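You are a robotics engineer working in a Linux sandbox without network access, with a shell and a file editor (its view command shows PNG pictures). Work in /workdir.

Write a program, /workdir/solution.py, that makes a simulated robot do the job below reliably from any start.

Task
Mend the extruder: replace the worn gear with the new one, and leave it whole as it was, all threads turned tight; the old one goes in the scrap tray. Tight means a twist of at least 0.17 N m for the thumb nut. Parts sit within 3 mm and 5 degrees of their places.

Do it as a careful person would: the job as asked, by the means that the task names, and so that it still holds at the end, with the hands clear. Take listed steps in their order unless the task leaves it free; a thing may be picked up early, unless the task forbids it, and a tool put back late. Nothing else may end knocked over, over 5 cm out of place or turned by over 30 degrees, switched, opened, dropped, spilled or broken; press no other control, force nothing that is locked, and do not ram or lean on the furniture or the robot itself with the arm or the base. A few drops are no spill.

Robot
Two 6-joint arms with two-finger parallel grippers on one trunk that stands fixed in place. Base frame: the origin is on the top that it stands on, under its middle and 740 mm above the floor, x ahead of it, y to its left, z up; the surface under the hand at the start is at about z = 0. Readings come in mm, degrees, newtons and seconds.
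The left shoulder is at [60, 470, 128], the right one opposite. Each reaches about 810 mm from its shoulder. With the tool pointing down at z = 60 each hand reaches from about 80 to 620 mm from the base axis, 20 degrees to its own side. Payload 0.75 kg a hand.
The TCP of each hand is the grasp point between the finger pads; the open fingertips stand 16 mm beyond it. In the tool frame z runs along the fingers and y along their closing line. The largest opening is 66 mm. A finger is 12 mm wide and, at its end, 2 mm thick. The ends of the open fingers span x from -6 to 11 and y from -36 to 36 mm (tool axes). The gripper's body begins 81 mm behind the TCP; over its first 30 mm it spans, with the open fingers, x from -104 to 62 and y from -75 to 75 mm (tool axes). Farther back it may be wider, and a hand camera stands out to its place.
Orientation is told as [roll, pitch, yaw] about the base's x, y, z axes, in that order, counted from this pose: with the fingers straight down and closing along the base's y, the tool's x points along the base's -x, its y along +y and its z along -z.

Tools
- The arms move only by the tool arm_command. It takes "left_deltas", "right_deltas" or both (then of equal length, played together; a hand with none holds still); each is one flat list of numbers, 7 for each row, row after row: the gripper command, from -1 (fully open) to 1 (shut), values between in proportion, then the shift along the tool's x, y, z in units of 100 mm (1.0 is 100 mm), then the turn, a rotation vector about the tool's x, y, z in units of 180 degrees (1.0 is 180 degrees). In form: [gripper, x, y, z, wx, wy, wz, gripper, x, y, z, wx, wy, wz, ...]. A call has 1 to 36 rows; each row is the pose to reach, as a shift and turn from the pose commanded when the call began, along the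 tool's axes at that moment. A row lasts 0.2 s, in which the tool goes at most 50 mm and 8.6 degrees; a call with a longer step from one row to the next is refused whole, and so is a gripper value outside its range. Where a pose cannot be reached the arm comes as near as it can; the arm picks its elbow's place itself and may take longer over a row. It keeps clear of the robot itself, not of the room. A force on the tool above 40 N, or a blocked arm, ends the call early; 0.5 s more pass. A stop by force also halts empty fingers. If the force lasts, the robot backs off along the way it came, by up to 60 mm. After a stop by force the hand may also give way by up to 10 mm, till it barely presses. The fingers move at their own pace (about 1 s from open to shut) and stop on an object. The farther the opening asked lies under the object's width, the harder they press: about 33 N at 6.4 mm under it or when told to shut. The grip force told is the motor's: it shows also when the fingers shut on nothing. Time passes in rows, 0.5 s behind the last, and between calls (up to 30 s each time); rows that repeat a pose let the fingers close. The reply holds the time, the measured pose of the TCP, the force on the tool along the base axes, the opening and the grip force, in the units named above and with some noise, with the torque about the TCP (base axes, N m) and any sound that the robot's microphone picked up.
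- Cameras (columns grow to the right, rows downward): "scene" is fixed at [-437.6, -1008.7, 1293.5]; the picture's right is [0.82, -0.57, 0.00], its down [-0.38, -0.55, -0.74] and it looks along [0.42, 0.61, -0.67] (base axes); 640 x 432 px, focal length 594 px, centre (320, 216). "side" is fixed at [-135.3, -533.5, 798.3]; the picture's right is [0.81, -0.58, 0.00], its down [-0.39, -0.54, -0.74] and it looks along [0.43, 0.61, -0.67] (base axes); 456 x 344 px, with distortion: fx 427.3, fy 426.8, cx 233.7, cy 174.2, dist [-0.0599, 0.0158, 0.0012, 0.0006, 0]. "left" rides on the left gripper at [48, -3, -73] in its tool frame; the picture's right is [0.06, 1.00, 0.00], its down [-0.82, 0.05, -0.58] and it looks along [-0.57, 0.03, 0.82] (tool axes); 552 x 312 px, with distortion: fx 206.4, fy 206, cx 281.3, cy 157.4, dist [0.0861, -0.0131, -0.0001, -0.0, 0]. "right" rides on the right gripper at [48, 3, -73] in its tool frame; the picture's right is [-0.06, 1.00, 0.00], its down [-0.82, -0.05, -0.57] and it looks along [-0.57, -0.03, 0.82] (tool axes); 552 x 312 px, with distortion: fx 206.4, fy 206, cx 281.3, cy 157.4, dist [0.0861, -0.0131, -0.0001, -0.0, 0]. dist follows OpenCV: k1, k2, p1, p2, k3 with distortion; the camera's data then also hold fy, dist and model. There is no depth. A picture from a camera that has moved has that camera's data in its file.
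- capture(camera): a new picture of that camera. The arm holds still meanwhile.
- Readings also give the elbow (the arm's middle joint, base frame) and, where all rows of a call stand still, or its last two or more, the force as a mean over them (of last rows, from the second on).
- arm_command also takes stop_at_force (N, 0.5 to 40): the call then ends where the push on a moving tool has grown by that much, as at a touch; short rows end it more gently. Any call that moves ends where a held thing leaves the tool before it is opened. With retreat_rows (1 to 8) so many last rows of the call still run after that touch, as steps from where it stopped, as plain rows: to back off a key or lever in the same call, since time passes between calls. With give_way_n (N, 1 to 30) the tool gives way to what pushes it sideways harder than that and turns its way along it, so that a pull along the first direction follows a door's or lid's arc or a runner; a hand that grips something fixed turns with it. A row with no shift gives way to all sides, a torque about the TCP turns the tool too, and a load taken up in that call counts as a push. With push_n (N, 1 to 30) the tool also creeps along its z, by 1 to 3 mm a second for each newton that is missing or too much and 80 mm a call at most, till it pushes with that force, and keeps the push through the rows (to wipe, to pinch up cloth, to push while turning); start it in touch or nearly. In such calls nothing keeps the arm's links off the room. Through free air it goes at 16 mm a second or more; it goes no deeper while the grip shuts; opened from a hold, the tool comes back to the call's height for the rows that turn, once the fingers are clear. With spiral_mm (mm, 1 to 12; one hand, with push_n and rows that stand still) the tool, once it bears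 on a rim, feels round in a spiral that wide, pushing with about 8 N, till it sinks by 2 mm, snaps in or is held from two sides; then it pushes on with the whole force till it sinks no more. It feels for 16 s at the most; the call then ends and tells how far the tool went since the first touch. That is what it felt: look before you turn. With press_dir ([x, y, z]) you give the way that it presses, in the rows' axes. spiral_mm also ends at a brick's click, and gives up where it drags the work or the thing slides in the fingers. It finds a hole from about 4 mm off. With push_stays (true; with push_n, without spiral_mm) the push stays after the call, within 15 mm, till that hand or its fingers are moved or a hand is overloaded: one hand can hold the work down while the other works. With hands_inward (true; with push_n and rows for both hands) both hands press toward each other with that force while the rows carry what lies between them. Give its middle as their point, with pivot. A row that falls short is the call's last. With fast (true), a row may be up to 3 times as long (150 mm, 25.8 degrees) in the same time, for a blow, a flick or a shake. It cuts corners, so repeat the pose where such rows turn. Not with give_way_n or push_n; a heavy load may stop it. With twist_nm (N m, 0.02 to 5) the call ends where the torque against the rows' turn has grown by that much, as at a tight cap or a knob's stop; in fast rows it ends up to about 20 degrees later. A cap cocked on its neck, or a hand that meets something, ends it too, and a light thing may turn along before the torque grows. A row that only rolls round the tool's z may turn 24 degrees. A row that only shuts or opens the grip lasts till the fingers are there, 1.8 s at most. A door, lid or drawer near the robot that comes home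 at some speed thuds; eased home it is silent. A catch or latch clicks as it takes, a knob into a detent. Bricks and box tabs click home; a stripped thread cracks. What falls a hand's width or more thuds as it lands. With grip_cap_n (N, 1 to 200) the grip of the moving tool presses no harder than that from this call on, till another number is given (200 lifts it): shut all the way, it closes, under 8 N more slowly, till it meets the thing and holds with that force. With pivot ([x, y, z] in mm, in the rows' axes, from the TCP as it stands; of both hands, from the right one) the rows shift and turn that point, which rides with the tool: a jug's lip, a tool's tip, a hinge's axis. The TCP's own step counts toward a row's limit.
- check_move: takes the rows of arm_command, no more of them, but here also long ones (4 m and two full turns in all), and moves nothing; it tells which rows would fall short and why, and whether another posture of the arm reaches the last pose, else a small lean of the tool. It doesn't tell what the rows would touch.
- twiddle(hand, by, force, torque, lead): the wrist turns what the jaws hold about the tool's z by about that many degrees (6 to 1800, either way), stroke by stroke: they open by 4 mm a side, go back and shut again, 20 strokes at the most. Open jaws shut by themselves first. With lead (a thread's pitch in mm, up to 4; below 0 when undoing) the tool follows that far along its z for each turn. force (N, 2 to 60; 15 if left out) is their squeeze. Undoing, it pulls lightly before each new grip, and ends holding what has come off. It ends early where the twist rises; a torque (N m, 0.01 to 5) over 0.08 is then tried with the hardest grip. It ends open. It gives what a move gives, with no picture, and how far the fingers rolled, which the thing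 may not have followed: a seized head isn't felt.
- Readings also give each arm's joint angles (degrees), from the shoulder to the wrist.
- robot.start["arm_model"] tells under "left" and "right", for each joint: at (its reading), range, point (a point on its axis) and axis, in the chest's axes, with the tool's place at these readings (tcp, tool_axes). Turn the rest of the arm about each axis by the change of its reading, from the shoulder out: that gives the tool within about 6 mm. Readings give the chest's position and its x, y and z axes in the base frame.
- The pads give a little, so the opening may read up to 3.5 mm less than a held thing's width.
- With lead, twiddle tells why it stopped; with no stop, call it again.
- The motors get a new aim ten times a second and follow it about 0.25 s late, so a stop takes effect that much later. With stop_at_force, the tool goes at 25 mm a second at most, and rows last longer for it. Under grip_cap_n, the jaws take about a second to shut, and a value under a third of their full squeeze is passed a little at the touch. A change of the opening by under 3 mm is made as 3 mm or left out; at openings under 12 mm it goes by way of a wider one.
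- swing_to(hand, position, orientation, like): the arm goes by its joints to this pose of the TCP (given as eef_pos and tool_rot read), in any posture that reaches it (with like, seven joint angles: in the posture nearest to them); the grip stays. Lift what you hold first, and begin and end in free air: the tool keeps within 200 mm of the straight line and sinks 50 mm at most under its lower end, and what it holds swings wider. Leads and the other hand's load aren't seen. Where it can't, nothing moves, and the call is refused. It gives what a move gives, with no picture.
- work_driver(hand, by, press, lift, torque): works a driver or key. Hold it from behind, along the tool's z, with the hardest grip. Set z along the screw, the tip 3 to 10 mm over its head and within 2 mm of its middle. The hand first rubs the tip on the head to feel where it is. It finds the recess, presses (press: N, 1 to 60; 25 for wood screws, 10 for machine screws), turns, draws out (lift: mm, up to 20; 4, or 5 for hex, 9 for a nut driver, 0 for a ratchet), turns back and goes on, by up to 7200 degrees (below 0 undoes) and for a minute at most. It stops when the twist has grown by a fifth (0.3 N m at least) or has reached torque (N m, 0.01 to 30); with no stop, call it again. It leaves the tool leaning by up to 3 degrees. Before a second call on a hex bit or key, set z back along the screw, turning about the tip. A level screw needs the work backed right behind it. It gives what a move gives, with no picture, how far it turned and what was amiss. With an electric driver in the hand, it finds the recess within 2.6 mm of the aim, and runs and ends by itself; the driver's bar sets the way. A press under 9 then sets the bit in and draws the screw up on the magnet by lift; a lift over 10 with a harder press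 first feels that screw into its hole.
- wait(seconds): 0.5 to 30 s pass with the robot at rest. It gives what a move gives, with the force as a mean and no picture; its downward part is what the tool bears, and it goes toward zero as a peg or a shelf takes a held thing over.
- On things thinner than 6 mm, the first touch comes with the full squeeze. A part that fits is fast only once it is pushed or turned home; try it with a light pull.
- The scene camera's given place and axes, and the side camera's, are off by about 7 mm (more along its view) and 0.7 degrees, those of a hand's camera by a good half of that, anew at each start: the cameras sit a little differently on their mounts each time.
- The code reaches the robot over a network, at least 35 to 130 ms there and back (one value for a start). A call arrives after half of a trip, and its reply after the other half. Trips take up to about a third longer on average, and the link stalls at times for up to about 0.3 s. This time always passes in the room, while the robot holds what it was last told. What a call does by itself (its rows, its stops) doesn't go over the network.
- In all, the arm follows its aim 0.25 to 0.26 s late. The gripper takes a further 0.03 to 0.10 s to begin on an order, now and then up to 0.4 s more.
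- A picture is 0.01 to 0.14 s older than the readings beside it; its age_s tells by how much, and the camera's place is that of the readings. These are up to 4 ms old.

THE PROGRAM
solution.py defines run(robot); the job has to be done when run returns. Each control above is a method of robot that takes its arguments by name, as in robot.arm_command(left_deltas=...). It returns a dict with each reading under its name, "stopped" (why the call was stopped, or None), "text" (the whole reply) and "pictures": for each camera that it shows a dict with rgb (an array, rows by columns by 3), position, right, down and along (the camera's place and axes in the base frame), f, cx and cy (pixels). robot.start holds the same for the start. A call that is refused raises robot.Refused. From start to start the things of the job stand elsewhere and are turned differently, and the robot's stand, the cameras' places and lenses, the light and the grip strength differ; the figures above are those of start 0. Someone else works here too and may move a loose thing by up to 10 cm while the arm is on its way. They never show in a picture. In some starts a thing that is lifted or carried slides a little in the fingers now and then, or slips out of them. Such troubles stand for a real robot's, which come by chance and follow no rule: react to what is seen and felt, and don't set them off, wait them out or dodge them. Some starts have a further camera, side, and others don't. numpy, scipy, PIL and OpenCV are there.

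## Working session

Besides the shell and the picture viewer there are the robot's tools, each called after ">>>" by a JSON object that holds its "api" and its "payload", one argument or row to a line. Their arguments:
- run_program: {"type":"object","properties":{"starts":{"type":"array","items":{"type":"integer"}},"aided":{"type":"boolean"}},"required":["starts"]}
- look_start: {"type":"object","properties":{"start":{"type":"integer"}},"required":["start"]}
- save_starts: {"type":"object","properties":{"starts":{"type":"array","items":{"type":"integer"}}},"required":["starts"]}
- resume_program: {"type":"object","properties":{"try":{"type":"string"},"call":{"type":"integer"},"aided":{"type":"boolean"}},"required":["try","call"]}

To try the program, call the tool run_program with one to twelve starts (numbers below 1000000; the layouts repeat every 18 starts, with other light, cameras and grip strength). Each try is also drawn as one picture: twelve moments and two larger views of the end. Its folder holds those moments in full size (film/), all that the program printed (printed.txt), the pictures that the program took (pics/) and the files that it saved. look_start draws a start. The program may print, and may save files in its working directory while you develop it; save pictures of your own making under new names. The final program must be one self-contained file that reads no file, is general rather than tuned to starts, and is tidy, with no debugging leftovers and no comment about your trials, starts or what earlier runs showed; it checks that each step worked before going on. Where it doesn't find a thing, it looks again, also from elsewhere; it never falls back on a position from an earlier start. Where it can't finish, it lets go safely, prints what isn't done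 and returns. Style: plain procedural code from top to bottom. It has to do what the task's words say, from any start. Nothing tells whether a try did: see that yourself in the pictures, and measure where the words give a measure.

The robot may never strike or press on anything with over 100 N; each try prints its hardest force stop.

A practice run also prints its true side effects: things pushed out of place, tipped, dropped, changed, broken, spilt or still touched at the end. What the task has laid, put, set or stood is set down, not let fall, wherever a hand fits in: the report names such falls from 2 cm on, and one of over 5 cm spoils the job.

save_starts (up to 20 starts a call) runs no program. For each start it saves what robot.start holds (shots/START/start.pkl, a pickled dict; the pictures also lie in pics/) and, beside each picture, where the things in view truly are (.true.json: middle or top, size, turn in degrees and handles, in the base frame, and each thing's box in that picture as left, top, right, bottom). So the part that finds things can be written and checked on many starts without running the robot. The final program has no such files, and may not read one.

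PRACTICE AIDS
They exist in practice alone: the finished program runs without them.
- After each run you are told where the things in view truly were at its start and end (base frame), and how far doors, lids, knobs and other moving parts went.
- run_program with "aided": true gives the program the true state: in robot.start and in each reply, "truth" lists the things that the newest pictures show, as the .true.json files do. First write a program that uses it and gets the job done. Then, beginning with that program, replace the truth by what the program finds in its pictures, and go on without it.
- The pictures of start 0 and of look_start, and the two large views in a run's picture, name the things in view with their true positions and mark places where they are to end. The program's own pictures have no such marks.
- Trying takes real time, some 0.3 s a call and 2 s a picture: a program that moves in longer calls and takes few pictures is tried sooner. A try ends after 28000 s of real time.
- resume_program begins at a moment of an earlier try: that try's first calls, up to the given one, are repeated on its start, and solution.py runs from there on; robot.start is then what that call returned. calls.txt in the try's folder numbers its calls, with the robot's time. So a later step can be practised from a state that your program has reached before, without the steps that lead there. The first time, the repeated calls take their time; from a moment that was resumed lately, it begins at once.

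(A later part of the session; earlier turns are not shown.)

```bash
cd /workdir/dev; sed -n 300,313p job.py; cat world.py
```

```text
        S.thing[name].seen_by.clear()
        raise Again(f"the {name} is not where it was")

def reach_for(hand, name):
    """Bring the open fingers round a part, looking on the way."""
    part = S.thing[name]
    subject, part.makeshift = name if part.state == "loose" else "extruder", False
    over = part.entry + 12 if subject == "extruder" else part.shape[-1]["z"][1] - part.tip + 18
    rest(other(hand))
    get_to_know(hand, subject)
    yaw = grip_yaw(hand, name)
    S.arm[hand].grip = 1 - part.opening / 33
    travel(hand, raised(grip(name, yaw), over + (20 if subject == "extruder" else 45)))
    confirm(look(hand), subject, True)
# ---------------------------------------------------------------- what is known
# One Kalman filter holds the errors of each arm's readings (joint offsets, a shift of its base, a turn of its
# camera) and the place and yaw of each thing that stands on the table.

from types import SimpleNamespace
S = SimpleNamespace()
SIDE = {"left": 1, "right": -1}
ARM_DOUBT = [0.8, 0.4, 0.4, 2.0, 2.2, 2.6, 4.5, 2.0, 1.0, 0.3, 0.3, 0.3]

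def begin(robot):
    start = robot.start
    S.robot, S.now, S.chest, S.arm, S.thing = robot, dict(start), np.array(start["chest position"]), {}, {}
    for k, hand in enumerate(SIDE):
        pic, aim = start["pictures"][hand], read_tool(start, hand)
        mount, _ = fit_mount([(pic, start[hand + "_width"])], inv(aim) @ camera_frame(pic))
        S.arm[hand] = SimpleNamespace(model=start["arm_model"][hand], mount=mount, aim=aim, grip=-1.0, q=None,
                                      slots=np.arange(12) + 12 * k)
    for k, (name, kind) in enumerate(KINDS.items()):
        state = "fitted" if "home" in kind and name != "new gear" else "unseen"
        S.thing[name] = SimpleNamespace(**kind, state=state, floor=0.0, play=np.eye(4), seen_by=set(),
                                        makeshift=False,
                                        slots=np.arange(3) + 24 + 3 * k)
    S.leaflet = np.zeros(GRID.shape[:2], np.float32)
    S.x = np.zeros(24 + 3 * len(KINDS))
    S.P = np.diag(np.r_[ARM_DOUBT, ARM_DOUBT, np.ones(3 * len(KINDS))] ** 2)
    read_joints()

def read_joints():
    for hand, arm in S.arm.items():
        q = solve(arm.model, S.chest, read_tool(S.now, hand), np.array(S.now[hand + "_joint angles"])[JOINTS])
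        if arm.q is not None:
            moved = np.minimum(np.abs(q - arm.q), 30)
            loosen(arm.slots[:9], np.sqrt(np.r_[moved * [1, 1, 1, 4, 4, 2] * 1e-4, [0.001 * moved[:3].sum()] * 3]))
        arm.q = q

def loosen(slots, by):
    S.P[slots, slots] += np.square(by)

def bias(hand):
    return S.x[S.arm[hand].slots[:6]]

def tool(hand, x=None):
    """Where the tool truly is, as far as the looks tell."""
    arm = S.arm[hand]
    error = (S.x if x is None else x)[arm.slots]
    return chain(arm.model, S.chest + error[6:9], arm.q + error[:6])[0]

def camera(hand, x=None):
    arm = S.arm[hand]
    return tool(hand, x) @ frame(spin((S.x if x is None else x)[arm.slots[9:]])) @ arm.mount

def pose(name, x=None):
    thing = S.thing[name]
    if thing.state in ("fitted", "perched"):
        return home(name, x) @ thing.play
    if thing.state in SIDE:
        return tool(thing.state, x) @ thing.hold
    if thing.state == "askew":
        return thing.lie
    a, b, yaw = (S.x if x is None else x)[thing.slots]
    return flat(a, b, thing.floor, yaw)

def home(name, x=None):
    return pose("extruder", x) @ flat(*S.thing[name].home)

def yaw_of(T):
    return np.degrees(np.arctan2(T[1, 0], T[0, 0]))

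def lay(name, T, mm, degrees, floor=0.0):
    """Take a thing to lie about there, whatever was known of it."""
    thing = S.thing[name]
    thing.state, thing.floor, thing.seen_by = "loose", floor, set()
    S.x[thing.slots] = *T[:2, 3], yaw_of(T)
    S.P[thing.slots], S.P[:, thing.slots] = 0, 0
    loosen(thing.slots, [mm, mm, degrees])

def shape_of(name):
    """A thing's slabs; the extruder's include those of its fitted parts."""
    if name != "extruder":
        return S.thing[name].shape
    shape = list(FRAME)
    for part in S.thing.values():
        if part.state == "fitted":
            x, y, z = part.home + part.play[:3, 3]
            shape += [dict(s, c=s["c"] + [x, y], z=(s["z"][0] + z, s["z"][1] + z),
                           holes=[(a + x, b + y, r) for a, b, r in s["holes"]],
                           edges=s["edges"] and s["tone"] not in ("brown", "hole", "black")) for s in part.shape]
    return shape

def in_view(view, name):
    """The bodies as the camera should see them, the named one first. Of other trays only the floors count."""
    back = inv(camera(view["hand"]))
    bodies = [(shape_of(name), back @ pose(name))]
    for n, thing in S.thing.items():
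        if n != name and thing.state not in ("fitted", "unseen", "lost", "askew"):
            floor = [dict(thing.shape[0], z=(TRAY_FLOOR - 1, TRAY_FLOOR - 1))]
            bodies.append((floor if "tray" in n else shape_of(n), back @ pose(n)))
    return bodies

def look(hand):
    pic = S.robot.capture(camera=hand)["pictures"][hand]
    return dict(make_view(pic, S.arm[hand].mount, S.now[hand + "_width"]), hand=hand)

def middle(name):
    return np.array([0, 0, 70.0 if name == "extruder" else S.thing[name].shape[0]["z"][1]])

def model_doubt(name, T):
    """What a fit of this thing may be off by, however well its edges agree."""
    eye = inv(T)[:3, 3] - middle(name)
    size, C = S.thing[name].size, np.zeros((6, 6))
    C[:3, :3] = 0.12 ** 2 * np.eye(3) + np.outer(eye, eye) * (0.12 / size) ** 2
    C[3:, 3:] = np.diag(np.square([200 / size ** 2, 200 / size ** 2, 4 / size]))
    return C

def slopes(hand, name, x):
    """A thing as the camera should see it, and how that changes with each entry of the filter."""
    seen = lambda y: inv(camera(hand, y)) @ pose(name, y)
    T, H = seen(x), np.zeros((6, len(x)))
    for k in np.r_[S.arm[hand].slots, S.thing[name].slots]:
        H[:, k] = change(T, seen(x + 0.01 * (np.arange(len(x)) == k)), middle(name)) / 0.01
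    return T, H

def merit(fit):
    return fit["good"] * fit["count"]

def best_fit(view, name, prior, doubt, starts):
    """Fit a thing from one start after another, till its edges agree well."""
    (shape, _), *others = in_view(view, name)
    best = None
    for T in starts:
        fit = fit_body(view, [(shape, T)] + others, prior, doubt, middle(name))
        best = fit if best is None or merit(fit) > merit(best) else best
        if best["good"] > 0.8 and best["count"] >= 12:
            break
    best["ok"] = best["good"] > 0.55 and best["count"] >= 12 and best["surprise"] < 7
    note(view, name, best, best["ok"], prior)
    return best

def match(view, name):
    """Fit a thing that stands on the table to a picture, starting from where it should be."""
    centre = middle(name)
    T, H = slopes(view["hand"], name, S.x)
    C = H @ S.P @ H.T + model_doubt(name, T)
    blur = np.sqrt(np.trace(C[:3, :3])) * view["pic"]["f"] / np.linalg.norm(carry(T, centre))
    if blur <= 2:
        return best_fit(view, name, T, C, [T])
    (shape, _), *others = in_view(view, name)
    turn = min(int(np.sqrt(C[5, 5]) * 0.8), 6) if S.thing[name].period else 0
    tilts = [(0, 0), (3, 0), (-3, 0), (0, 3), (0, -3)] if C[3, 3] + C[4, 4] > 2 and turn else [(0, 0)]
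    starts = (seek_body(view, [(shape, nudge(T, np.r_[0, 0, 0, tilt, 0], centre))] + others,
                        int(min(2.5 * blur + 4, 50)), 3 * np.arange(-turn, turn + 1), centre) for tilt in tilts)
    return best_fit(view, name, T, C, starts)

def observe(view, name):
    """Learn from a picture of a thing, which may have been nudged. True if it is there, False if it plainly isn't."""
    fit, x, before = match(view, name), S.x, S.P.copy()
    if fit["good"] < 0.72 or fit["surprise"] > 3.5:
        loosen(S.thing[name].slots, [4, 4, 3])
        nudged = match(view, name)
        if nudged["ok"] and merit(nudged) > merit(fit) * (0.95 if fit["surprise"] > 3.5 else 1.2):
            fit = nudged
        else:
            S.P = before
    if not fit["ok"]:
        return False if fit["edges"] >= 20 and (fit["good"] < 0.35 or fit["surprise"] >= 7) else None
    for _ in range(2):
        T, H = slopes(view["hand"], name, x)
        noise = model_doubt(name, T)
        K = S.P @ H.T @ np.linalg.inv(H @ S.P @ H.T + noise)
        x = S.x + K @ (change(T, fit["T"], middle(name)) + H @ (x - S.x))
    keep = np.eye(len(x)) - K @ H
    S.x, S.P = x, keep @ S.P @ keep.T + K @ (noise + fit["doubt"]) @ K.T
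    S.thing[name].seen_by.add(view["hand"])
    return True

def observe_held(view, name):
    """See how a part lies in the fingers, where it may have slid or swung. Tells whether it was seen."""
    hand, part = view["hand"], S.thing[name]
    if part.makeshift:
        return False
    back = inv(camera(hand)) @ tool(hand)
    A = np.kron(np.eye(2), part.gripped[:3, :3])
    doubt = A.T @ np.diag(np.square([0.8, 0.3, 3.0, 0.4, 2.0, 0.6])) @ A
    starts = [back @ frame(p=[0, 0, slide]) @ part.hold for slide in (0, 4, 8, -4)]
    fit = best_fit(view, name, back @ part.gripped, doubt, starts)
    if fit["ok"]:
        part.hold = inv(back) @ fit["T"]
    log('   hold', part.hold[:3, 3] - part.gripped[:3, 3], turn_of(part.hold @ inv(part.gripped)))
    return fit["ok"]

def gauge(view, name, heights):
    """See how a part sits on its pins, at about one of these heights. Tells whether it was seen there."""
    part, T = S.thing[name], inv(camera(view["hand"])) @ home(name)
    tilt = 0.5 if "nut" in name else 2.5
    doubt = np.diag(np.square([0.6, 0.6, 2.0 + np.ptp(heights), tilt, tilt, 1.0]))
    part.state = "perched"
    fit = best_fit(view, name, T @ flat(0, 0, np.mean(heights)), doubt, [T @ flat(0, 0, z) for z in heights])
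    if fit["ok"]:
        part.play = inv(T) @ fit["T"]
    log('   play', part.play[:3, 3], turn_of(part.play))
    return fit["ok"]

def tray_under(T):
    """The tray in which this place lies, if any."""
    for name in ("scrap tray", "spares tray"):
        if S.thing[name].state == "loose" and np.abs(carry(inv(pose(name)), T[:3, 3])[:2]).max() < 78:
            return name

def guesses(view, cam, name):
    """Poses of a thing that the colours in a picture suggest, with their scores."""
    thing = S.thing[name]
    if name == "extruder":
        cover = S.thing["cover"]
        if cover.state != "fitted":
            return spots(view, cam, FRAME[:1], 0, 360)
        return [(score, T @ inv(flat(*cover.home))) for score, T in spots(view, cam, cover.shape, 80, 360)]
    if "tray" in name:
        return spots(view, cam, thing.shape, 0, thing.period)
    found, others = [], [n for n, t in S.thing.items() if n != name and t.state == "loose" and "tray" not in n]
    for score, T in spots(view, cam, thing.shape, 0, thing.period, 6):
        if all(np.linalg.norm(gap(T, pose(n))[:2]) > 15 for n in others) and S.leaflet[cell(T[:2, 3])] < 20:
            found.append((score + 0.3, raised(T, TRAY_FLOOR)) if tray_under(T) else (score, T))
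    return sorted(found, key=lambda item: -item[0])

def search(view, name):
    """Look for a thing in the whole of a hand's picture."""
    thing = S.thing[name]
    before, best, place = (S.x.copy(), S.P.copy(), thing.state, thing.floor), 0, None
    for score, T in guesses(view, camera(view["hand"]), name)[:6 if thing.period == 360 else 3]:
        if score > 0.2:
            lay(name, T, 8, 5, T[2, 3])
            fit = match(view, name)
            if fit["ok"] and merit(fit) > best and fit["good"] > 0.65:
                best, place = merit(fit), pose(name)
    S.x, S.P, thing.state, thing.floor = before
    if best:
        lay(name, place, 8, 5, place[2, 3])
    return bool(best and observe(view, name))
```

```bash
cd /workdir/dev; cat parts.py find.py lying.py hooks.py x9.py
```

```text
# ---------------------------------------------------------------- the things
# The extruder's frame: origin on the table under its middle, x along the base plate. A part's frame has the same
# axes when the part is fitted, and its origin at the bottom of the part where the fingers take it.

STUD_A, STUD_B, SHAFT, PIN, POST = (-66.0, 0.0), (42.0, 16.0), (-25.0, 0.0), (6.8, 0.0), (42.0, -16.0)
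FRAME = [slab(-89.7, 89.7, -51.8, 51.8, 0, 9.4, 0.01, "base"), slab(-79.9, 66.1, -28, 28, 48.7, 54.8, 0.01, "deck"),
         slab(-72, 60, -20, 20, 9.4, 48.7, 0.01, "base", edges=False),
         disc(*SHAFT, 7.25, 57.5, 65.5, "brass", pitch=3.8),
         disc(*SHAFT, 3, 65.5, 101, "steel", edges=False), disc(*STUD_A, 9, 55, 80, "deck", edges=False),
         disc(*STUD_A, 2.5, 80, 97, "steel", edges=False), disc(*STUD_B, 2.5, 79, 97, "steel", edges=False),
         disc(*STUD_B, 4, 55, 79.1, "steel", edges=False), disc(*POST, 4, 55, 79.1, "steel", edges=False)]
TRAY_FLOOR = 4.0
GEAR = dict(size=20, period=0, home=(*PIN, 57.5), entry=19.5, deep=5, tip=9.5, width=12.5, opening=30, yaws=(0, 180))
NUT = dict(shape=[disc(0, 0, 11.5, 0, 12.9, "brass"), disc(0, 0, 3.2, 13, 13, "hole")], size=11, period=0,
           entry=11, deep=7.5, tip=1.5, width=22.5, opening=36, yaws=(90, 270))

# size: how far its edges spread; period: of its outline in yaw, 0 if round; home: its place in the extruder;
# entry: how high over that it meets its pins; deep: the height at which all of them are in; tip: the height of the
# fingertips on it; width and opening: of the jaws; yaws: those of the tool that leave the fingers room.
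KINDS = {
    "extruder": dict(shape=FRAME, size=50, period=360),
    "scrap tray": dict(shape=[slab(-80, 80, -80, 80, 16, 16, 12, "red")], size=25, period=90),
    "spares tray": dict(shape=[slab(-80, 80, -80, 80, 16, 16, 12, "tray")], size=25, period=90),
    "knob": dict(shape=[disc(0, 0, 13.65, 0, 17, "green")], size=13, period=0, home=(*SHAFT, 90.3), entry=10.7,
                 deep=7.5, tip=2, width=26.7, opening=39, yaws=(90, 270)),
    "nut A": dict(NUT, home=(*STUD_A, 86)),
    "nut B": dict(NUT, home=(*STUD_B, 86)),
    "cover": dict(shape=[slab(-66.05, 68.05, -26, 26, 0, 6, 8.3, "orange", [(18.8, 0, 13.8)])], size=35, period=360,
                  home=(-12, 0, 80), entry=21, deep=13, tip=0.3, width=51, opening=64, yaws=(0, 180)),
    "lever": dict(shape=[slab(-9, 9, -28.8, 47, 0, 11.9, 5.3, "blue"), slab(-21, -6, 15, 27, 9.9, 11.9, 0.01, "blue"),
                         disc(-18.3, 21, 8, 2.9, 9.5, "white")], size=16, period=360, home=(42, -21, 67.1),
                  entry=30, deep=8, tip=1.5, width=17, opening=34, yaws=(90, 270)),
    "worn gear": dict(GEAR, size=10, shape=[disc(0, 0, 22.5, 5, 5, "brown", pitch=9, rough=4),
                                            disc(0, 0, 6.7, 5, 21.7, "brown", edges=False),
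                                            disc(0, 0, 2.9, 21.8, 21.8, "black")]),
    "new gear": dict(GEAR, shape=[disc(0, 0, 20.8, 8, 8, "white", pitch=4.5), disc(0, 0, 6.7, 8, 21.7, "brass"),
                                  disc(0, 0, 2.9, 21.8, 21.8, "hole")]),
}

# A part as it may be seen from any side: its tones, its slabs (the first is the one to grip) and the mouths of its
# holes (x, y, radius, z).
GEAR_BODY = [disc(0, 0, 22, 0, 8, ""), disc(0, 0, 6.7, 8, 21.7, "")], [(0, 0, 3, 0), (0, 0, 3, 21.7)]
NUT_BODY = [disc(0, 0, 11.7, 3, 13, ""), disc(0, 0, 6.75, 0, 3, "")], [(0, 0, 2.9, 0), (0, 0, 2.9, 13)]
BODIES = {
    "knob": (("green", "olive"), [disc(0, 0, 13.8, 0, 17.5, "")], [(0, 0, 2.6, 0)]),
    "nut A": (("brass", "amber", "orange"), *NUT_BODY),
    "nut B": (("brass", "amber", "orange"), *NUT_BODY),
    "cover": (("orange", "amber"), KINDS["cover"]["shape"],
              [(*hole, z) for hole in ((18.8, 0, 13.8), (-54, 0, 3), (54, 16, 3), (-13, 0, 3.5)) for z in (0, 6)]),
    "lever": (("blue",), [slab(-9, 9, -28.8, 47, 0, 11.9, 5.3, ""), slab(-21, -6, 15, 27, 9.9, 11.9, 0.01, "")],
              [(0, y, 4.3, z) for y in (5, 37) for z in (0, 11.9)]),
    "worn gear": (("brown", "black"), *GEAR_BODY),
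    "new gear": (("white", "steel", "brass"), *GEAR_BODY),
}
# ---------------------------------------------------------------- finding things by colour

CELL = 2.5
GRID = np.stack(np.meshgrid(np.arange(-40, 660, CELL), np.arange(-560, 660, CELL), indexing="ij"), -1)
PALETTE = ("table", "orange", "red", "green", "blue", "brass", "white", "tray", "brown", "base", "black")
COLOUR_AXES = np.array([[1, -1, 0], [0, 1, -1], [0.2, 0.2, 0.2]]).T

def cell(xy):
    index = np.clip(np.round((xy - GRID[0, 0]) / CELL).astype(int), 0, np.array(GRID.shape[:2]) - 1)
    return index[..., 0], index[..., 1]

def from_above(view, cam, z):
    """The picture's log colours on the level plane at z, and where it shows that plane."""
    Q = carry(inv(cam), np.dstack([GRID, np.full(GRID.shape[:2], z)]))
    uv = np.clip(pixels(view["pic"], plane(Q)), -9, 2000)
    return sample(view["log"], uv), (sample(view["free"], uv) > 0.99) & (Q[..., 2] > 30)

def tone_odds(colour, shown, *wanted):
    """How surely each of these log colours is one of the wanted tones; the table's own colour gives the light."""
    wood = shown & (colour[..., 0] - colour[..., 2] > 0.2) & (np.abs(colour[..., 0] - colour[..., 1] - 0.15) < 0.25)
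    if wood.sum() < 200:
        return np.zeros(shown.shape)
    names = list(dict.fromkeys(PALETTE + wanted))
    tones = np.log(np.array([TONES[t] for t in names]) + 12.0)
    colour = (colour[shown] - np.median(colour[wood], 0) + tones[0]) @ COLOUR_AXES
    apart = ((colour[:, None] - tones @ COLOUR_AXES) ** 2).sum(2)
    odds = np.exp((apart.min(1, keepdims=True) - apart) / 0.02)
    sure = np.zeros(shown.shape)
    sure[shown] = odds[:, np.isin(names, wanted)].sum(1) / odds.sum(1)
    return sure

def spots(view, cam, shape, floor, period, count=3):
    """Where the picture has a top face of this colour and size: (score, pose), the best first, either way round."""
    top = [s for s in shape if s["tone"] == shape[0]["tone"]]
    colour, shown = from_above(view, cam, floor + top[0]["z"][1])
    sure = tone_odds(colour, shown, top[0]["tone"])
    n = int((np.linalg.norm(np.abs(top[0]["c"]) + top[0]["h"]) + top[0]["r"] + 25) / CELL)
    cells = CELL * np.stack(np.meshgrid(*[np.arange(-n, n + 1)] * 2, indexing="ij"), -1)
    yaws, scores = np.arange(0, max(period, 1), 7.5), []
    for yaw in yaws:
        face = np.any([inside(s, cells @ spin([0, 0, yaw])[:2, :2]) for s in top], 0).astype(np.float32)
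        away = cv2.distanceTransform((1 - face).astype(np.uint8), cv2.DIST_L2, 3) * CELL
        ring = ((away > 7) & (away < 20)).astype(np.float32)
        scores.append(cv2.filter2D(sure - 0.3 * (shown - sure), -1, face / face.sum())
                      - cv2.filter2D(sure, -1, ring / ring.sum()))
    best, yaw, found = np.max(scores, 0), yaws[np.argmax(scores, 0)], []
    for _ in range(count):
        i = np.unravel_index(best.argmax(), best.shape)
        found.append((best[i], flat(*GRID[i], floor, yaw[i])))
        if period == 360:
            found.append((best[i], found[-1][1] @ flat(*2 * top[0]["c"], 0, 180)))
        best[np.linalg.norm(GRID - GRID[i], axis=2) < CELL * n] = -1
    return found

def leaflet_heights(view, cam):
    """The big white leaflet as a slope that rises from its outline."""
    white = (tone_odds(*from_above(view, cam, 0), "white") > 0.5).astype(np.uint8)
    _, label, stats, _ = cv2.connectedComponentsWithStats(cv2.morphologyEx(white, cv2.MORPH_CLOSE, np.ones((5, 5))))
    big = (stats[:, cv2.CC_STAT_AREA] * CELL ** 2 > 4000)[label] & (white > 0)
    hull = np.zeros_like(white)
    if big.any():
        cv2.fillConvexPoly(hull, cv2.convexHull(cv2.findNonZero(big.astype(np.uint8))), 1)
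    return np.minimum(2 * CELL * cv2.distanceTransform(hull, cv2.DIST_L2, 3), 270)
# ---------------------------------------------------------------- seeing how a fallen part lies

def rims(s):
    """Points round the bottom and the top of a slab."""
    place, normal = rim_pattern(s, np.clip(s["r"] / 2, 1.5, 4) if s["r"] > 1 else 4)
    xy = s["c"] + place * s["h"] + s["r"] * normal
    return np.array([np.c_[xy, np.full(len(xy), z)] for z in s["z"]])

def bottom(name, T):
    return min(carry(T, rims(s))[..., 2].min() for s in BODIES[name][1])

def paint(canvas, uv, value):
    cv2.fillConvexPoly(canvas, cv2.convexHull(np.round(16 * uv.reshape(-1, 2)).astype(np.int32)), value, shift=4)

def evidence(view, name):
    """For each pixel, how it speaks for or against the part; nothing where a known thing may hide or mimic it."""
    pic, tones, light, back = view["pic"], BODIES[name][0], view["log"].mean(2), inv(camera(view["hand"]))
    hidden, alike = np.zeros((2, *light.shape), np.uint8)
    known = [(carry(back, np.dstack([GRID, S.leaflet])[widened(S.leaflet, 30 * ("white" in tones)) > 15]), alike)]
    for shape, T in in_view(view, "extruder"):
        known += [(carry(T, rims(s)), alike if s["tone"] in tones else hidden)
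                  for s in shape if s["tone"] in tones or s["z"][1] > 9.5]
    for Q, canvas in known:
        if (Q[..., 2] > 20).any():
            paint(canvas, np.clip(pixels(pic, plane(Q[Q[..., 2] > 20])), -999, 1999), 1)
    open_view = view["free"] * (1 - cv2.dilate(alike, np.ones((9, 9))))
    lines = np.ones((1, 15)), np.ones((15, 1)), np.eye(11), np.eye(11)[::-1]
    pit = np.min([cv2.morphologyEx(light, cv2.MORPH_BLACKHAT, line.astype(np.uint8)) for line in lines], 0)
    own = tone_odds(view["log"], view["free"] > 0, *tones) * np.clip(2 - 4 * pit, 0, 1)
    slope = np.hypot(*[cv2.Sobel(light, cv2.CV_32F, k, 1 - k) for k in (0, 1)]) / 8
    edge = cv2.GaussianBlur(np.minimum(slope / 0.12, 1), (0, 0), 1) * open_view
    if name == "worn gear":
        own *= np.clip(cv2.GaussianBlur(edge ** 2, (0, 0), 8) / 0.06 - 0.5, 0, 1)
    votes = (own - (1 - own) * (1 - 0.8 * hidden)) * open_view
    edge = (edge - 0.4 * open_view) * (8 if name == "worn gear" else 1.5)
    return dict(pic=pic, back=back, votes=votes.astype(np.float32), edge=edge)

def likeliest_place(sights, name, tried=()):
    """The point, on the table or on what stands there, at which the pictures show a patch of the part's size."""
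    top = widened(heights([name], False), 30)[::2, ::2] + 25
    P = np.vstack([np.c_[GRID[::2, ::2][top > z], np.full((top > z).sum(), z)] for z in range(8, 110, 6)])
    total = -0.0007 * np.linalg.norm(P - [*pose(name)[:2, 3], 0], axis=1)
    total -= sum(np.linalg.norm(P[:, :2] - place[:2], axis=1) < 25 for place in tried)
    radius = np.ptp(rims(BODIES[name][1][0])[0], axis=0)[:2].min() / 2
    for sight in sights:
        Q = carry(sight["back"], P)
        u, v = np.round(pixels(sight["pic"], plane(Q)).T).astype(int)
        shown = (Q[:, 2] > 30) & (u >= 0) & (v >= 0) & (u < sight["votes"].shape[1]) & (v < sight["votes"].shape[0])
        soft = np.array([cv2.GaussianBlur(np.maximum(sight["votes"], 0), (0, 0), 2.0 ** k) for k in range(7)])
        k = np.clip(np.round(np.log2(0.45 * radius * sight["pic"]["f"] / Q[shown, 2])), 0, 4).astype(int)
        total[shown] += (soft[k, v[shown], u[shown]] - 0.8 * soft[k + 2, v[shown], u[shown]]) / len(sights)
    return total.max(), P[total.argmax()]

def agreement(sights, slabs, mouths, T):
    """The votes inside the part's outline, plus some for edges along its rims; and the area of that outline."""
    total = area = 0.0
    for sight in sights:
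        A = sight["back"] @ T
        end = int(-A[:3, 2] @ A[:3, 3] > slabs[0][:, 0, 2].mean())
        shown = [P for P in mouths if (P[0, 2] > 0) == end]
        uv = [np.clip(pixels(sight["pic"], plane(carry(A, P))), -99, 699) for P in slabs + shown]
        every = np.vstack([p.reshape(-1, 2) for p in uv])
        corner, size = np.floor(every.min(0)), np.ptp(every, axis=0).astype(int) + 2
        canvas = np.zeros(2 * size[::-1], np.uint8)
        for k, p in enumerate(uv):
            paint(canvas, 2 * (p - corner) + 0.5, 255 * (k < len(slabs)))
        mask = cv2.resize(canvas, size, interpolation=cv2.INTER_AREA) / 255
        total += (mask * cv2.getRectSubPix(sight["votes"], size, corner + (size - 1) / 2)).sum()
        area += mask.sum()
        facing = [p[end] for p, P in zip(uv, slabs) if (P[end, 0, 2] - slabs[0][end, 0, 2]) * (end - 0.5) >= 0]
        for p in facing + uv[len(slabs):]:
            total += np.linalg.norm(p - np.roll(p, 1, 0), axis=1) @ sample(sight["edge"], p[None])[0]
    return total, area

def climb(sights, name, T, steps, ways=6):
    """Shift, and with six ways turn, a pose by ever smaller steps while it agrees better: score, share, pose."""
    slabs = [rims(s) for s in BODIES[name][1]]
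    mouths = [rims(disc(x, y, r, z, z, ""))[0] for x, y, r, z in BODIES[name][2]]
    centre, size = slabs[0].mean((0, 1)), np.ptp(slabs[0], axis=(0, 1))
    moves = np.diag(np.r_[1, 1, 1, 115 / size[1], 115 / size[0], 115 / size.max()])[:ways]
    best, area = agreement(sights, slabs, mouths, T)
    for step in steps:
        before = -np.inf
        while best > before:
            before = best
            for way in np.r_[moves, -moves]:
                U = nudge(T, way * step, centre)
                score, covered = agreement(sights, slabs, mouths, U)
                if score > best:
                    best, area, T = score, covered, U
    return best, best / (area + 1), T

def how_it_lies(sights, name, place):
    """How well a part fits that lies anyhow near that place, up to about 1, and its pose."""
    centre, round_part = rims(BODIES[name][1][0]).mean((0, 1)), not S.thing[name].period
    ways = [spin([0, 0, yaw]) @ spin([0, tilt, 0]) for tilt in range(0, 181, 45 if round_part else 90)
            for yaw in range(0, 360, 45) if tilt % 180 or not round_part or not yaw]
    for steps in ((8, 4), (4, 2)):
        fits = sorted((climb(sights, name, frame(R, place - R @ centre), steps) for R in ways), key=lambda fit: -fit[0])
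        place = carry(fits[0][2], centre)
    fits = sorted((climb(sights, name, T, (1, 0.5, 0.25)) for _, _, T in fits[:10]), key=lambda fit: -fit[0])
    log('   fits', [(int(a), int(np.degrees(np.arccos(T[2, 2] * .99999)))) for a, b, T in fits])
    return fits[0][1:]
import pickle as _pk, base64 as _b64, zlib as _zl
_n = [0]; _log = []; _truth = {}
np.set_printoptions(suppress=True, linewidth=220, precision=1)
def log(*a):
    if not _log: _log.append(open('log.txt', 'w'))
    print(*a, file=_log[0], flush=True)
def trace(hand, kw, r):
    t = tips(hand)
    if S.thing['extruder'].state == 'loose': t = carry(inv(pose('extruder')), t)
    extra = [l for l in r['text'].split('\n') if not l.startswith(('left_', 'right_', 'time', 'chest', 'left joints', 'right joints'))]
    log(f"{r['time']:.1f} {hand[0]}", t, 'F', np.array(r[hand + '_wrist_force']), 'Mz', r[hand + '_moment'][2], 'q6 %.0f' % S.arm[hand].q[5], 'w', r[hand + '_width'], kw or '', r['stopped'] or '', extra or '')
def _state():
    return {k: v for k, v in vars(S).items() if k not in ('robot', 'now')}, {k: v for k, v in S.now.items() if k not in ('pictures', 'arm_model')}
def note(view, name, fit, ok, prior):
    if 'k' not in view:
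        _n[0] += 1; view['k'] = _n[0]; view['fits'] = []; view['state'] = _pk.dumps(_state())
    d = change(prior, fit['T'], middle(name)) if name in S.thing else np.zeros(6)
    log(f"  v{view['k']} {name} {'ok' if ok else 'NO'} good {fit['good']:.2f} n {fit['count']} sur {fit.get('surprise', 0):.1f} d", d)
    view['fits'].append({k: (v if k != 'e' else dict(P=v['P'])) for k, v in fit.items() if k in ('T', 'e', 'hit', 'good', 'count')})
    h = view['hand']
    _pk.dump(dict(tag=name, hand=h, pic=view['pic'], mount=S.arm[h].mount if h in S.arm else None, width=width(h) if h in S.arm else 0, fits=view['fits'], state=view['state']), open(f"v{view['k']:03d}.pkl", 'wb'))
def snap(hand, tag='snap'):
    v = look(hand); note(v, tag, dict(T=np.eye(4), good=0, count=0), True, np.eye(4)); return v
def checkpoint(label):
    log('==', label, S.now['time']); _pk.dump(_state(), open(f'state_{label}.pkl', 'wb'))
def restore(robot, blob):
    a, now = _pk.loads(_zl.decompress(_b64.b64decode(blob))); vars(S).update(a); S.robot = robot; S.now = dict(now); S.now.update(robot.start); read_joints()
def truth(hand='scene'):
    r = S.robot.capture(camera=hand)
    out = {t['name'] + ('2' if t['name'] == 'thumb nut' and sum(u['name'] == 'thumb nut' for u in r['truth'][:i]) else ''): t for i, t in enumerate(r.get('truth', [])) if 'centre' in t}
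    log('   truth', [(n, t['centre'], t['yaw'], t['tilt']) for n, t in out.items() if 'leaflet' not in n and 'tray' not in n])
    return out
def run(robot):
    begin(robot); attempt(survey)
    rng = np.random.default_rng(int(abs(S.now['left_eef_pos'][0] * 1000 + pose('extruder')[0, 3] * 77)) % 99991)
    names = {'knob': 'feed knob', 'nut A': 'thumb nut', 'nut B': 'thumb nut', 'cover': 'extruder cover', 'lever': 'idler lever', 'worn gear': 'worn gear', 'new gear': 'new gear'}
    def true(name, hand):
        tr = robot.capture(camera=hand)['truth'] + robot.capture(camera='scene')['truth']
        o = {'nut A': 'nut B', 'nut B': 'nut A'}.get(name)
        c = [u for u in tr if u['name'] == names[name] and 'centre' in u and (not o or np.linalg.norm(np.array(u['centre']) - pose(o)[:3, 3] - [0, 0, 6]) > 12)]
        return c[0] if c else None
    say = lambda u: 'GONE' if not u else f"{carry(inv(pose('extruder')), u['centre']).round().astype(int).tolist()} t{u['tilt']}"
    def grab(name):
        make_sure(name)
        if S.thing[name].state not in SIDE: (unscrew if 'nut' in name else take)(hand_for(pose(name)), name)
    for name in names:
        part = S.thing[name]
        try:
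            attempt(grab, name, tries=3); hand = part.state
            goal = home(name) if name == 'new gear' else free_spot(hand, name, False); t = rng.uniform(.15, .9)
            A = pose(name); T = flat(*(A[:2, 3] + t * (goal[:2, 3] - A[:2, 3])), 0, yaw_of(A))
            pts = np.vstack([hand_points(width(hand)), carry(part.hold, underside(name))]); G = T @ inv(part.hold)
            P = carry(G, pts); up = (np.clip(widened(heights([name]), 16)[cell(P[:, :2])], 18, 220) + 20 - P[:, 2]).max()
            travel(hand, raised(G, up)); tilt = rng.choice([0, 45, 60] if name in ('knob', 'nut A', 'nut B') else [0, 0, 0, 45])
            if tilt: rise(hand, tool(hand)[2, 3] + 25); move(hand, tool(hand) @ frame(spin([0, tilt * rng.choice([-1, 1]), 0])), 10)
        except Again as e:
            print(name, 'harness', e); break
        at = pose(name)[:3, 3]; lay(name, pose(name), 30, 30); part.state = 'lost'
        S.arm[hand].grip = 1 - (part.width + 5) / 33
        play(hand, [S.arm[hand].aim @ flat(0, 0, -1), S.arm[hand].aim @ flat(0, 0, -2)]); open_to(hand, 66); robot.wait(seconds=2)
        u0 = true(name, hand); t0 = S.now['time']; log('#### drop', name, say(u0)); checkpoint('drop_' + name.replace(' ', '')); err = ''
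        try: attempt(make_sure, name, tries=3)
        except Again as e: err = str(e)[:60]
        u = true(name, hand)
        print(name, int(at[2]), tilt, say(u0), '->', part.state, say(u), f"{S.now['time'] - t0:.0f}s", err)
        if part.state in SIDE or part.state == 'perched': break
        if part.state != 'loose':
            lay(name, flat(*u['centre'][:2], 0, u['yaw']) if u else flat(900, 0, 0), 5, 5, max(u['centre'][2] - 5, 0) if u else 0)
    attempt(clear_hands)
```

```bash
cd /workdir/dev; cat arm.py kin.py cases.py seg.sh summ.sh f25.sh t25.py rp.py
```

```text
# ---------------------------------------------------------------- the arms

TIP = 16.3
STIFF = np.array([1e9, 4.0, 4.0, 1e9, 2.5, 1e9])
PLAY = np.array([0.15, 0.35, 0.28, 0.1, 0.14, 0.1])

    """A step didn't work and may be tried anew."""

def width(hand):
    return S.now[hand + "_width"]

def held_by(hand):
    return next((name for name, thing in S.thing.items() if thing.state == hand), None)

def command(hand, rows, end, **options):
    """One call of the arm. It notices a part that has left the fingers, and a stop that wasn't asked for."""
    try:
        reply = S.robot.arm_command(**{hand + "_deltas": [float(v) for v in rows]}, **options)
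    except S.robot.Refused as refusal:
        raise Again(f"a move of the {hand} arm was refused: {refusal}")
    S.now.update(reply)
    read_joints()
    arm, reply["short"] = S.arm[hand], "out of reach" in reply["text"]
    if reply["stopped"] or reply["short"]:
        arm.aim = read_tool(S.now, hand)
    else:
        arm.aim = chain(arm.model, S.chest, arm.q + lag(hand))[0] if "push_n" in options else end
    trace(hand, options, reply)
    name = held_by(hand)
    if name and width(hand) < S.thing[name].width - 4:
        lay(name, pose(name), 30, 30)
        S.thing[name].state = "lost"
        raise Again(f"the {name} slipped out of the fingers")
    if reply["stopped"] and not options:
        S.thing["extruder"].seen_by.clear()
        raise Again(f"the {hand} hand was stopped on its way")
    return reply

def part_way(A, g, t):
    return frame(spin(g[3:] * t) @ A[:3, :3], A[:3, 3] + g[:3] * t)

def play(hand, poses, **options):
    """Run rows through poses given as the arm reads them."""
    arm, path = S.arm[hand], []
    for A, B in zip([arm.aim, *poses], poses):
        g = gap(A, B)
        n = int(max(np.linalg.norm(g[:3]) / 45, np.linalg.norm(g[3:]) / 8.4)) + 1
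        path += [part_way(A, g, k / n) for k in range(1, n + 1)]
    for k in range(0, len(path), 36):
        rows = []
        for T in path[k:k + 36]:
            D = inv(arm.aim) @ T
            rows += [arm.grip, *(D[:3, 3] / 100), *(turn_of(D) / 180)]
        reply = command(hand, rows, T, **options)
        if reply["stopped"] or reply["short"]:
            break
    return reply

def joints_for(hand, T):
    """The joint readings at which the tool truly stands at T."""
    arm = S.arm[hand]
    return solve(arm.model, S.chest + S.x[arm.slots[6:9]], T, arm.q + bias(hand)) - bias(hand)

def reachable(hand, T):
    """Whether the arm gets there within its joints' ranges, and with a bent wrist."""
    arm, q = S.arm[hand], joints_for(hand, T)
    there = chain(arm.model, S.chest + S.x[arm.slots[6:9]], q + bias(hand))[0]
    q, (low, high) = (q + 180) % 360 - 180, np.array(arm.model["range"])[JOINTS].T
    return np.abs(gap(there, T)).max() < 0.5 and (q > low + 4).all() and (q < high - 4).all() and q[4] > 20

def aim_for(hand, T):
    return chain(S.arm[hand].model, S.chest, joints_for(hand, T))[0]

def move(hand, T, mm):
    """Go straight to a true pose nearby, by so many mm a row."""
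    aim = S.arm[hand].aim
    g = gap(aim, aim_for(hand, T))
    n = int(np.linalg.norm(g[:3]) / mm) + 1
    return play(hand, [part_way(aim, g, min(k, n) / n) for k in range(1, n + 2)])

def shift(hand, up, mm=5.0, **options):
    """Raise or lower the aim."""
    aim, n = S.arm[hand].aim, int(abs(up) / mm) + 1
    return play(hand, [raised(aim, up * min(k, n) / n) for k in range(1, n + 2)], **options)

def rise(hand, z, mm=10.0):
    """Go straight up till the tool is truly that high."""
    for _ in range(3):
        if tool(hand)[2, 3] < z - 1:
            shift(hand, z + 4 - tool(hand)[2, 3], mm)

def roll(hand, by, up=0.0, step=22.0, **options):
    """Turn about the tool's axis; above zero is the way that tightens."""
    arm, n = S.arm[hand], int(abs(by) / step) + 1
    rows = [v for t in np.arange(1, n + 1) / n for v in (arm.grip, 0, 0, -up * t / 100, 0, 0, by * t / 180)]
    return command(hand, rows, arm.aim @ flat(0, 0, -up, by), **options)

def lag(hand):
    """How far each motor's aim lies ahead of its joint, from the torque that it tells."""
    J = chain(S.arm[hand].model, S.chest, S.arm[hand].q)[1]
    F = np.array(S.now[hand + "_wrist_force"])
    M = np.array(S.now[hand + "_moment"]) + np.cross([0, 0, 0.2], F)
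    return -(np.degrees(J[:3]).T @ F / 1000 + J[3:].T @ M) / STIFF

def coax(hand, T):
    """One step toward T, with each joint's aim led by what its friction takes."""
    arm, g = S.arm[hand], gap(tool(hand), T)
    g[:3] *= min(1, 10 / (np.linalg.norm(g[:3]) + 1e-9))
    weight = np.array([1, 1, 0.6, 0.8, 0.8, 1.0])
    A = chain(arm.model, S.chest, arm.q + bias(hand))[1] * weight[:, None]
    want = np.linalg.solve(A.T @ A + np.diag([0.3, 1.5, 1.0, 0.1, 0.1, 0.01]), A.T @ (weight * g))
    ahead = np.where(STIFF < 10, PLAY * np.clip(want / 0.08, -1, 1) - lag(hand), 0)
    aimed = solve(arm.model, S.chest, arm.aim, arm.q)
    return play(hand, [chain(arm.model, S.chest, aimed + want + 0.7 * ahead)[0]] * 3)

def ease(hand):
    """Take the strain off the motors, so that the tool neither pushes nor creeps."""
    arm = S.arm[hand]
    play(hand, [chain(arm.model, S.chest, solve(arm.model, S.chest, arm.aim, arm.q) - lag(hand))[0]] * 2)

def settle(hand, T, across=0.5, along=1.0, tries=10):
    """Work the joints through their friction till the tool stands at T."""
    for _ in range(tries):
        g = gap(tool(hand), T)
        if np.hypot(*g[:2]) < across and abs(g[2]) < along and np.abs(g[3:]).max() < 0.8:
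            break
        coax(hand, T)

def open_to(hand, mm):
    arm = S.arm[hand]
    arm.grip = float(np.clip(1 - mm / 33.0, -1, 1))
    play(hand, [arm.aim])

def press(hand, newtons, **options):
    play(hand, [S.arm[hand].aim] * 8, push_n=newtons, **options)
    ease(hand)

def upright(x, y, tip_z, yaw):
    """The tool pointing down with its fingertips there."""
    return flat(x, y, tip_z + TIP, yaw) @ frame(DOWN)

def tips(hand):
    return carry(tool(hand), [0, 0, TIP])

def heading(T):
    """The yaw of a tool that points down."""
    return yaw_of(T @ frame(DOWN))
JOINTS = [0, 1, 3, 4, 5, 6]
DOWN = np.diag([-1.0, 1.0, -1.0])

def read_tool(r, hand):
    return frame(Rot.from_euler("xyz", r[hand + "_tool_rot"], degrees=True).as_matrix() @ DOWN, r[hand + "_eef_pos"])

def chain(model, chest, q):
    """Tool frame and Jacobian (mm and degrees for each degree) at six joint angles."""
    T, axes, points = frame(p=chest), [], []
    for j, angle in zip(JOINTS, q):
        axis, point = unit(np.array(model["axis"][j])), np.array(model["point"][j])
        axes.append(T[:3, :3] @ axis), points.append(carry(T, point))
        R = spin(axis * (angle - model["at"][j]))
        T = T @ frame(R, point - R @ point)
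    T = T @ frame(Rot.from_matrix(np.array(model["tool_axes"]).T).as_matrix(), model["tcp"])
    return T, np.vstack([np.radians(np.cross(axes, T[:3, 3] - np.array(points))).T, np.array(axes).T])

def gap(A, B):
    return np.r_[B[:3, 3] - A[:3, 3], turn_of(B @ inv(A))]

def solve(model, chest, T, q):
    q = np.array(q, float)
    for _ in range(30):
        now, J = chain(model, chest, q)
        step = np.linalg.solve(J.T @ J + 1e-4 * np.eye(6), J.T @ gap(now, T))
        q += step * min(1, 20 / (np.abs(step).max() + 1e-9))
        if np.abs(step).max() < 1e-4:
            break
    return q
from rp import *
import re
def cases(run):
    out=[]
    for f in sorted(glob.glob(f'/workdir/runs/{run:03d}_start*/log.txt')):
        st=int(f.split('_start')[1].split('/')[0]); vs=[]; name=None
        for l in open(f):
            m=re.match(r'#### drop (.*) (\[.*\]) t(\d+)',l)
            if m: name,rel,tilt,n=m[1],np.array(eval(m[2]),float),int(m[3]),0
            elif l.startswith('####'): name=None
            m=re.match(r'  v(\d+) ',l)
            if m and int(m[1]) not in vs[-1:]: vs.append(int(m[1]))
            if l.startswith('   miss'): rel=tilt=None
            if l.startswith('   lies') and name:
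                out.append(dict(run=run,st=st,name=name,ks=vs[-3:],rel=rel,tilt=tilt,n=n,line=l.strip())); n+=1
    return out
def sights_of(c):
    vs=[];ss=[]
    for k in c['ks']:
        v=get(c['run'],c['st'],k); vs.append(v); ss.append(evidence(v,c['name']))
    return vs,ss
def outline_im(v,s,name,T,size=200):
    c=pixels(v['pic'],plane(carry(s['back']@T,[0,0,5]))); w=50 if name not in('cover','lever') else 100
    x,y=int(np.clip(c[0],w,551-w)),int(np.clip(c[1],w,311-w)); sc=size/(2*w)
    P=np.vstack([rims(q).reshape(-1,3) for q in BODIES[name][1]]+[rims(disc(a,b,r,z,z,''))[0] for a,b,r,z in BODIES[name][2]])[::2]
    v['tag']=name; f=[dict(T=s['back']@T,e=dict(P=P),hit=np.ones(len(P)))]
    return [draw(v,sc,(x-w,y-w,x+w,y+w),f),draw(dict(v,rgb=np.dstack([s['votes']*127+127]*3)),sc,(x-w,y-w,x+w,y+w),[])]
if __name__=='__main__':
    C=cases(int(sys.argv[1])); ims=[]
    for a in sys.argv[2:]:
        st,name,n=a.split(':'); c=[c for c in C if c['st']==int(st) and c['name']==name.replace('.',' ') and c['n']==int(n)][0]
        vs,ss=sights_of(c); sc,p=likeliest_place(ss,c['name']); good,T=how_it_lies(ss,c['name'],p)
        print(a,c['rel'],c['tilt'],'->',round(good,2),carry(inv(pose('extruder'))@T,rims(BODIES[c['name']][1][0]).mean((0,1))),np.degrees(np.arccos(T[2,2])).round())
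        for v,s in zip(vs,ss): ims+=outline_im(v,s,c['name'],T)
    show(ims,6)
#!/bin/bash
# seg.sh RUN START NAME : the recovery lines after that drop
awk -v n="#### drop $3" 'index($0,n){p=1;print;next} /^####/{p=0} p' /workdir/runs/$1_start$2/log.txt | grep -E "^####|patch|lies|makeshift|spot|miss|down|^!!|^==|stopped in|ok good.* ($3|zzz)|v[0-9]+ $3 ok" | cut -c1-${5:-150} | head -${4:-14}
#!/bin/bash
for d in /workdir/runs/$1_start*; do echo "${d##*/}: $(grep -E '!!|felt|stalled' $d/log.txt | sed -e 's/^ *//; s/felt //; s/0\./\./g; s/, / /g; s/the //g' | tr '\n' ';' | cut -c1-${2:-600})"; done
python3 t25.py "$@" 2>&1 | cut -c1-260 | paste - - | awk -F'\t' '{print $2, $1}' | sed 's/truth//' | cut -c1-170
from rp import *
import time
ims=[]; sel=sys.argv[1].split(',')
def outline_im(v,s,name,T):
    c=pixels(v['pic'],plane(carry(s['back']@T,[0,0,5]))); w=50 if name not in('cover','lever') else 80
    x,y=int(np.clip(c[0],w,551-w)),int(np.clip(c[1],w,311-w)); sc=200/(2*w)
    v2=dict(v,rgb=v['rgb']*0.6+np.dstack([-s['votes'],s['votes'],0*s['votes']]).clip(0)*60)
    P=np.vstack([rims(q).reshape(-1,3) for q in BODIES[name][1]]+[rims(disc(a,b,r,z,z,''))[0] for a,b,r,z in BODIES[name][2]])
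    return draw(v2,sc,(x-w,y-w,x+w,y+w),[dict(T=s['back']@T,e=dict(P=P),hit=np.ones(len(P)))])
for f in sorted(glob.glob('/workdir/runs/025_start*/drop_*.pkl')):
    d=pickle.load(open(f,'rb')); st=int(f.split('_start')[1].split('/')[0]); u=d['truth']; name=d['name']
    if len(d['ks'])>1 and any(name.startswith(x) for x in sel):
        t0=time.time(); sights=[]; vs=[]
        for k in d['ks']:
            v=get(25,st,k); vs.append(v); sights.append(evidence(v,name))
        s1,p1=likeliest_place(sights[:1],name)
        sc,p=likeliest_place(sights[1:],name)
        good,T=how_it_lies(sights[1:],name,p)
        c=carry(T,[0,9 if name=='lever' else 0,u['size'][2]/2])
        print(st,name,'truth',u['centre'],u['tilt'],'| first %.2f'%s1,p1-u['centre'],'vote %.2f'%sc,p-u['centre'],'fit %.2f'%good,c-u['centre'],'tilt %.0f'%np.degrees(np.arccos(T[2,2])),'%.0fs'%(time.time()-t0),flush=True)
        if u['tilt']>3 or len(sys.argv)>2: ims+=[outline_im(v,s,name,T) for v,s in zip(vs[1:],sights[1:])]
show(ims,6 if len(ims)<30 else 9)
import sys,glob,pickle;sys.path.insert(0,'/workdir/dev')
from mont import mont
for _f in ('vis','kin','parts','find','world','arm','job','lying'): exec(open(f'/workdir/dev/{_f}.py').read())
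np.set_printoptions(suppress=True,linewidth=200,precision=2)
def note(view,name,fit,ok,prior): view.setdefault('fits',[]).append(dict(fit,name=name,ok=ok,d=change(prior,fit['T'],middle(name))))
def log(*a): print(*a)
def files(run,start='*'): return sorted(glob.glob(f'/workdir/runs/{run:03d}_start{start}/v*.pkl'))
def load(f):
    d=pickle.load(open(f,'rb'));a,now=pickle.loads(d['state']);vars(S).update(a);S.now=now
    for n,k in KINDS.items(): vars(S.thing[n]).update(k)
    h=d['hand'];v=dict(make_view(d['pic'],d['mount'],d['width']),hand=h,tag=d['tag'],id=f.split('/')[-2].replace('_start',':').lstrip('0')+':'+str(int(f[-7:-4])),old=d['fits'])
    return v
def get(run,start,k): return load(f'/workdir/runs/{run:03d}_start{start}/v{k:03d}.pkl')
def draw(v,scale=2,crop=(170,30,400,200),fits=None):
    im=cv2.resize(np.ascontiguousarray((255*(v['rgb']/255)**.75).astype(np.uint8)[...,::-1]),None,fx=scale,fy=scale,interpolation=cv2.INTER_CUBIC)
    for f in (v.get('fits',[]) if fits is None else fits):
        if 'e' in f:
            for p,h in zip(pixels(v['pic'],plane(carry(f['T'],f['e']['P']))),f['hit']): cv2.circle(im,tuple(np.round(((p+.5)*scale-.5)*8).astype(int).tolist()),9,(255,255,0) if h else (255,0,255),-1,cv2.LINE_AA,3)
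    if crop: im=np.ascontiguousarray(im[int(crop[1]*scale):int(crop[3]*scale),int(crop[0]*scale):int(crop[2]*scale)])
    cv2.putText(im,v['id']+' '+v['tag'],(3,14),0,.5,(0,255,255),1);return im
def show(ims,c=4): mont(ims,'/workdir/pics/m.png',min(c,len(ims)))
```

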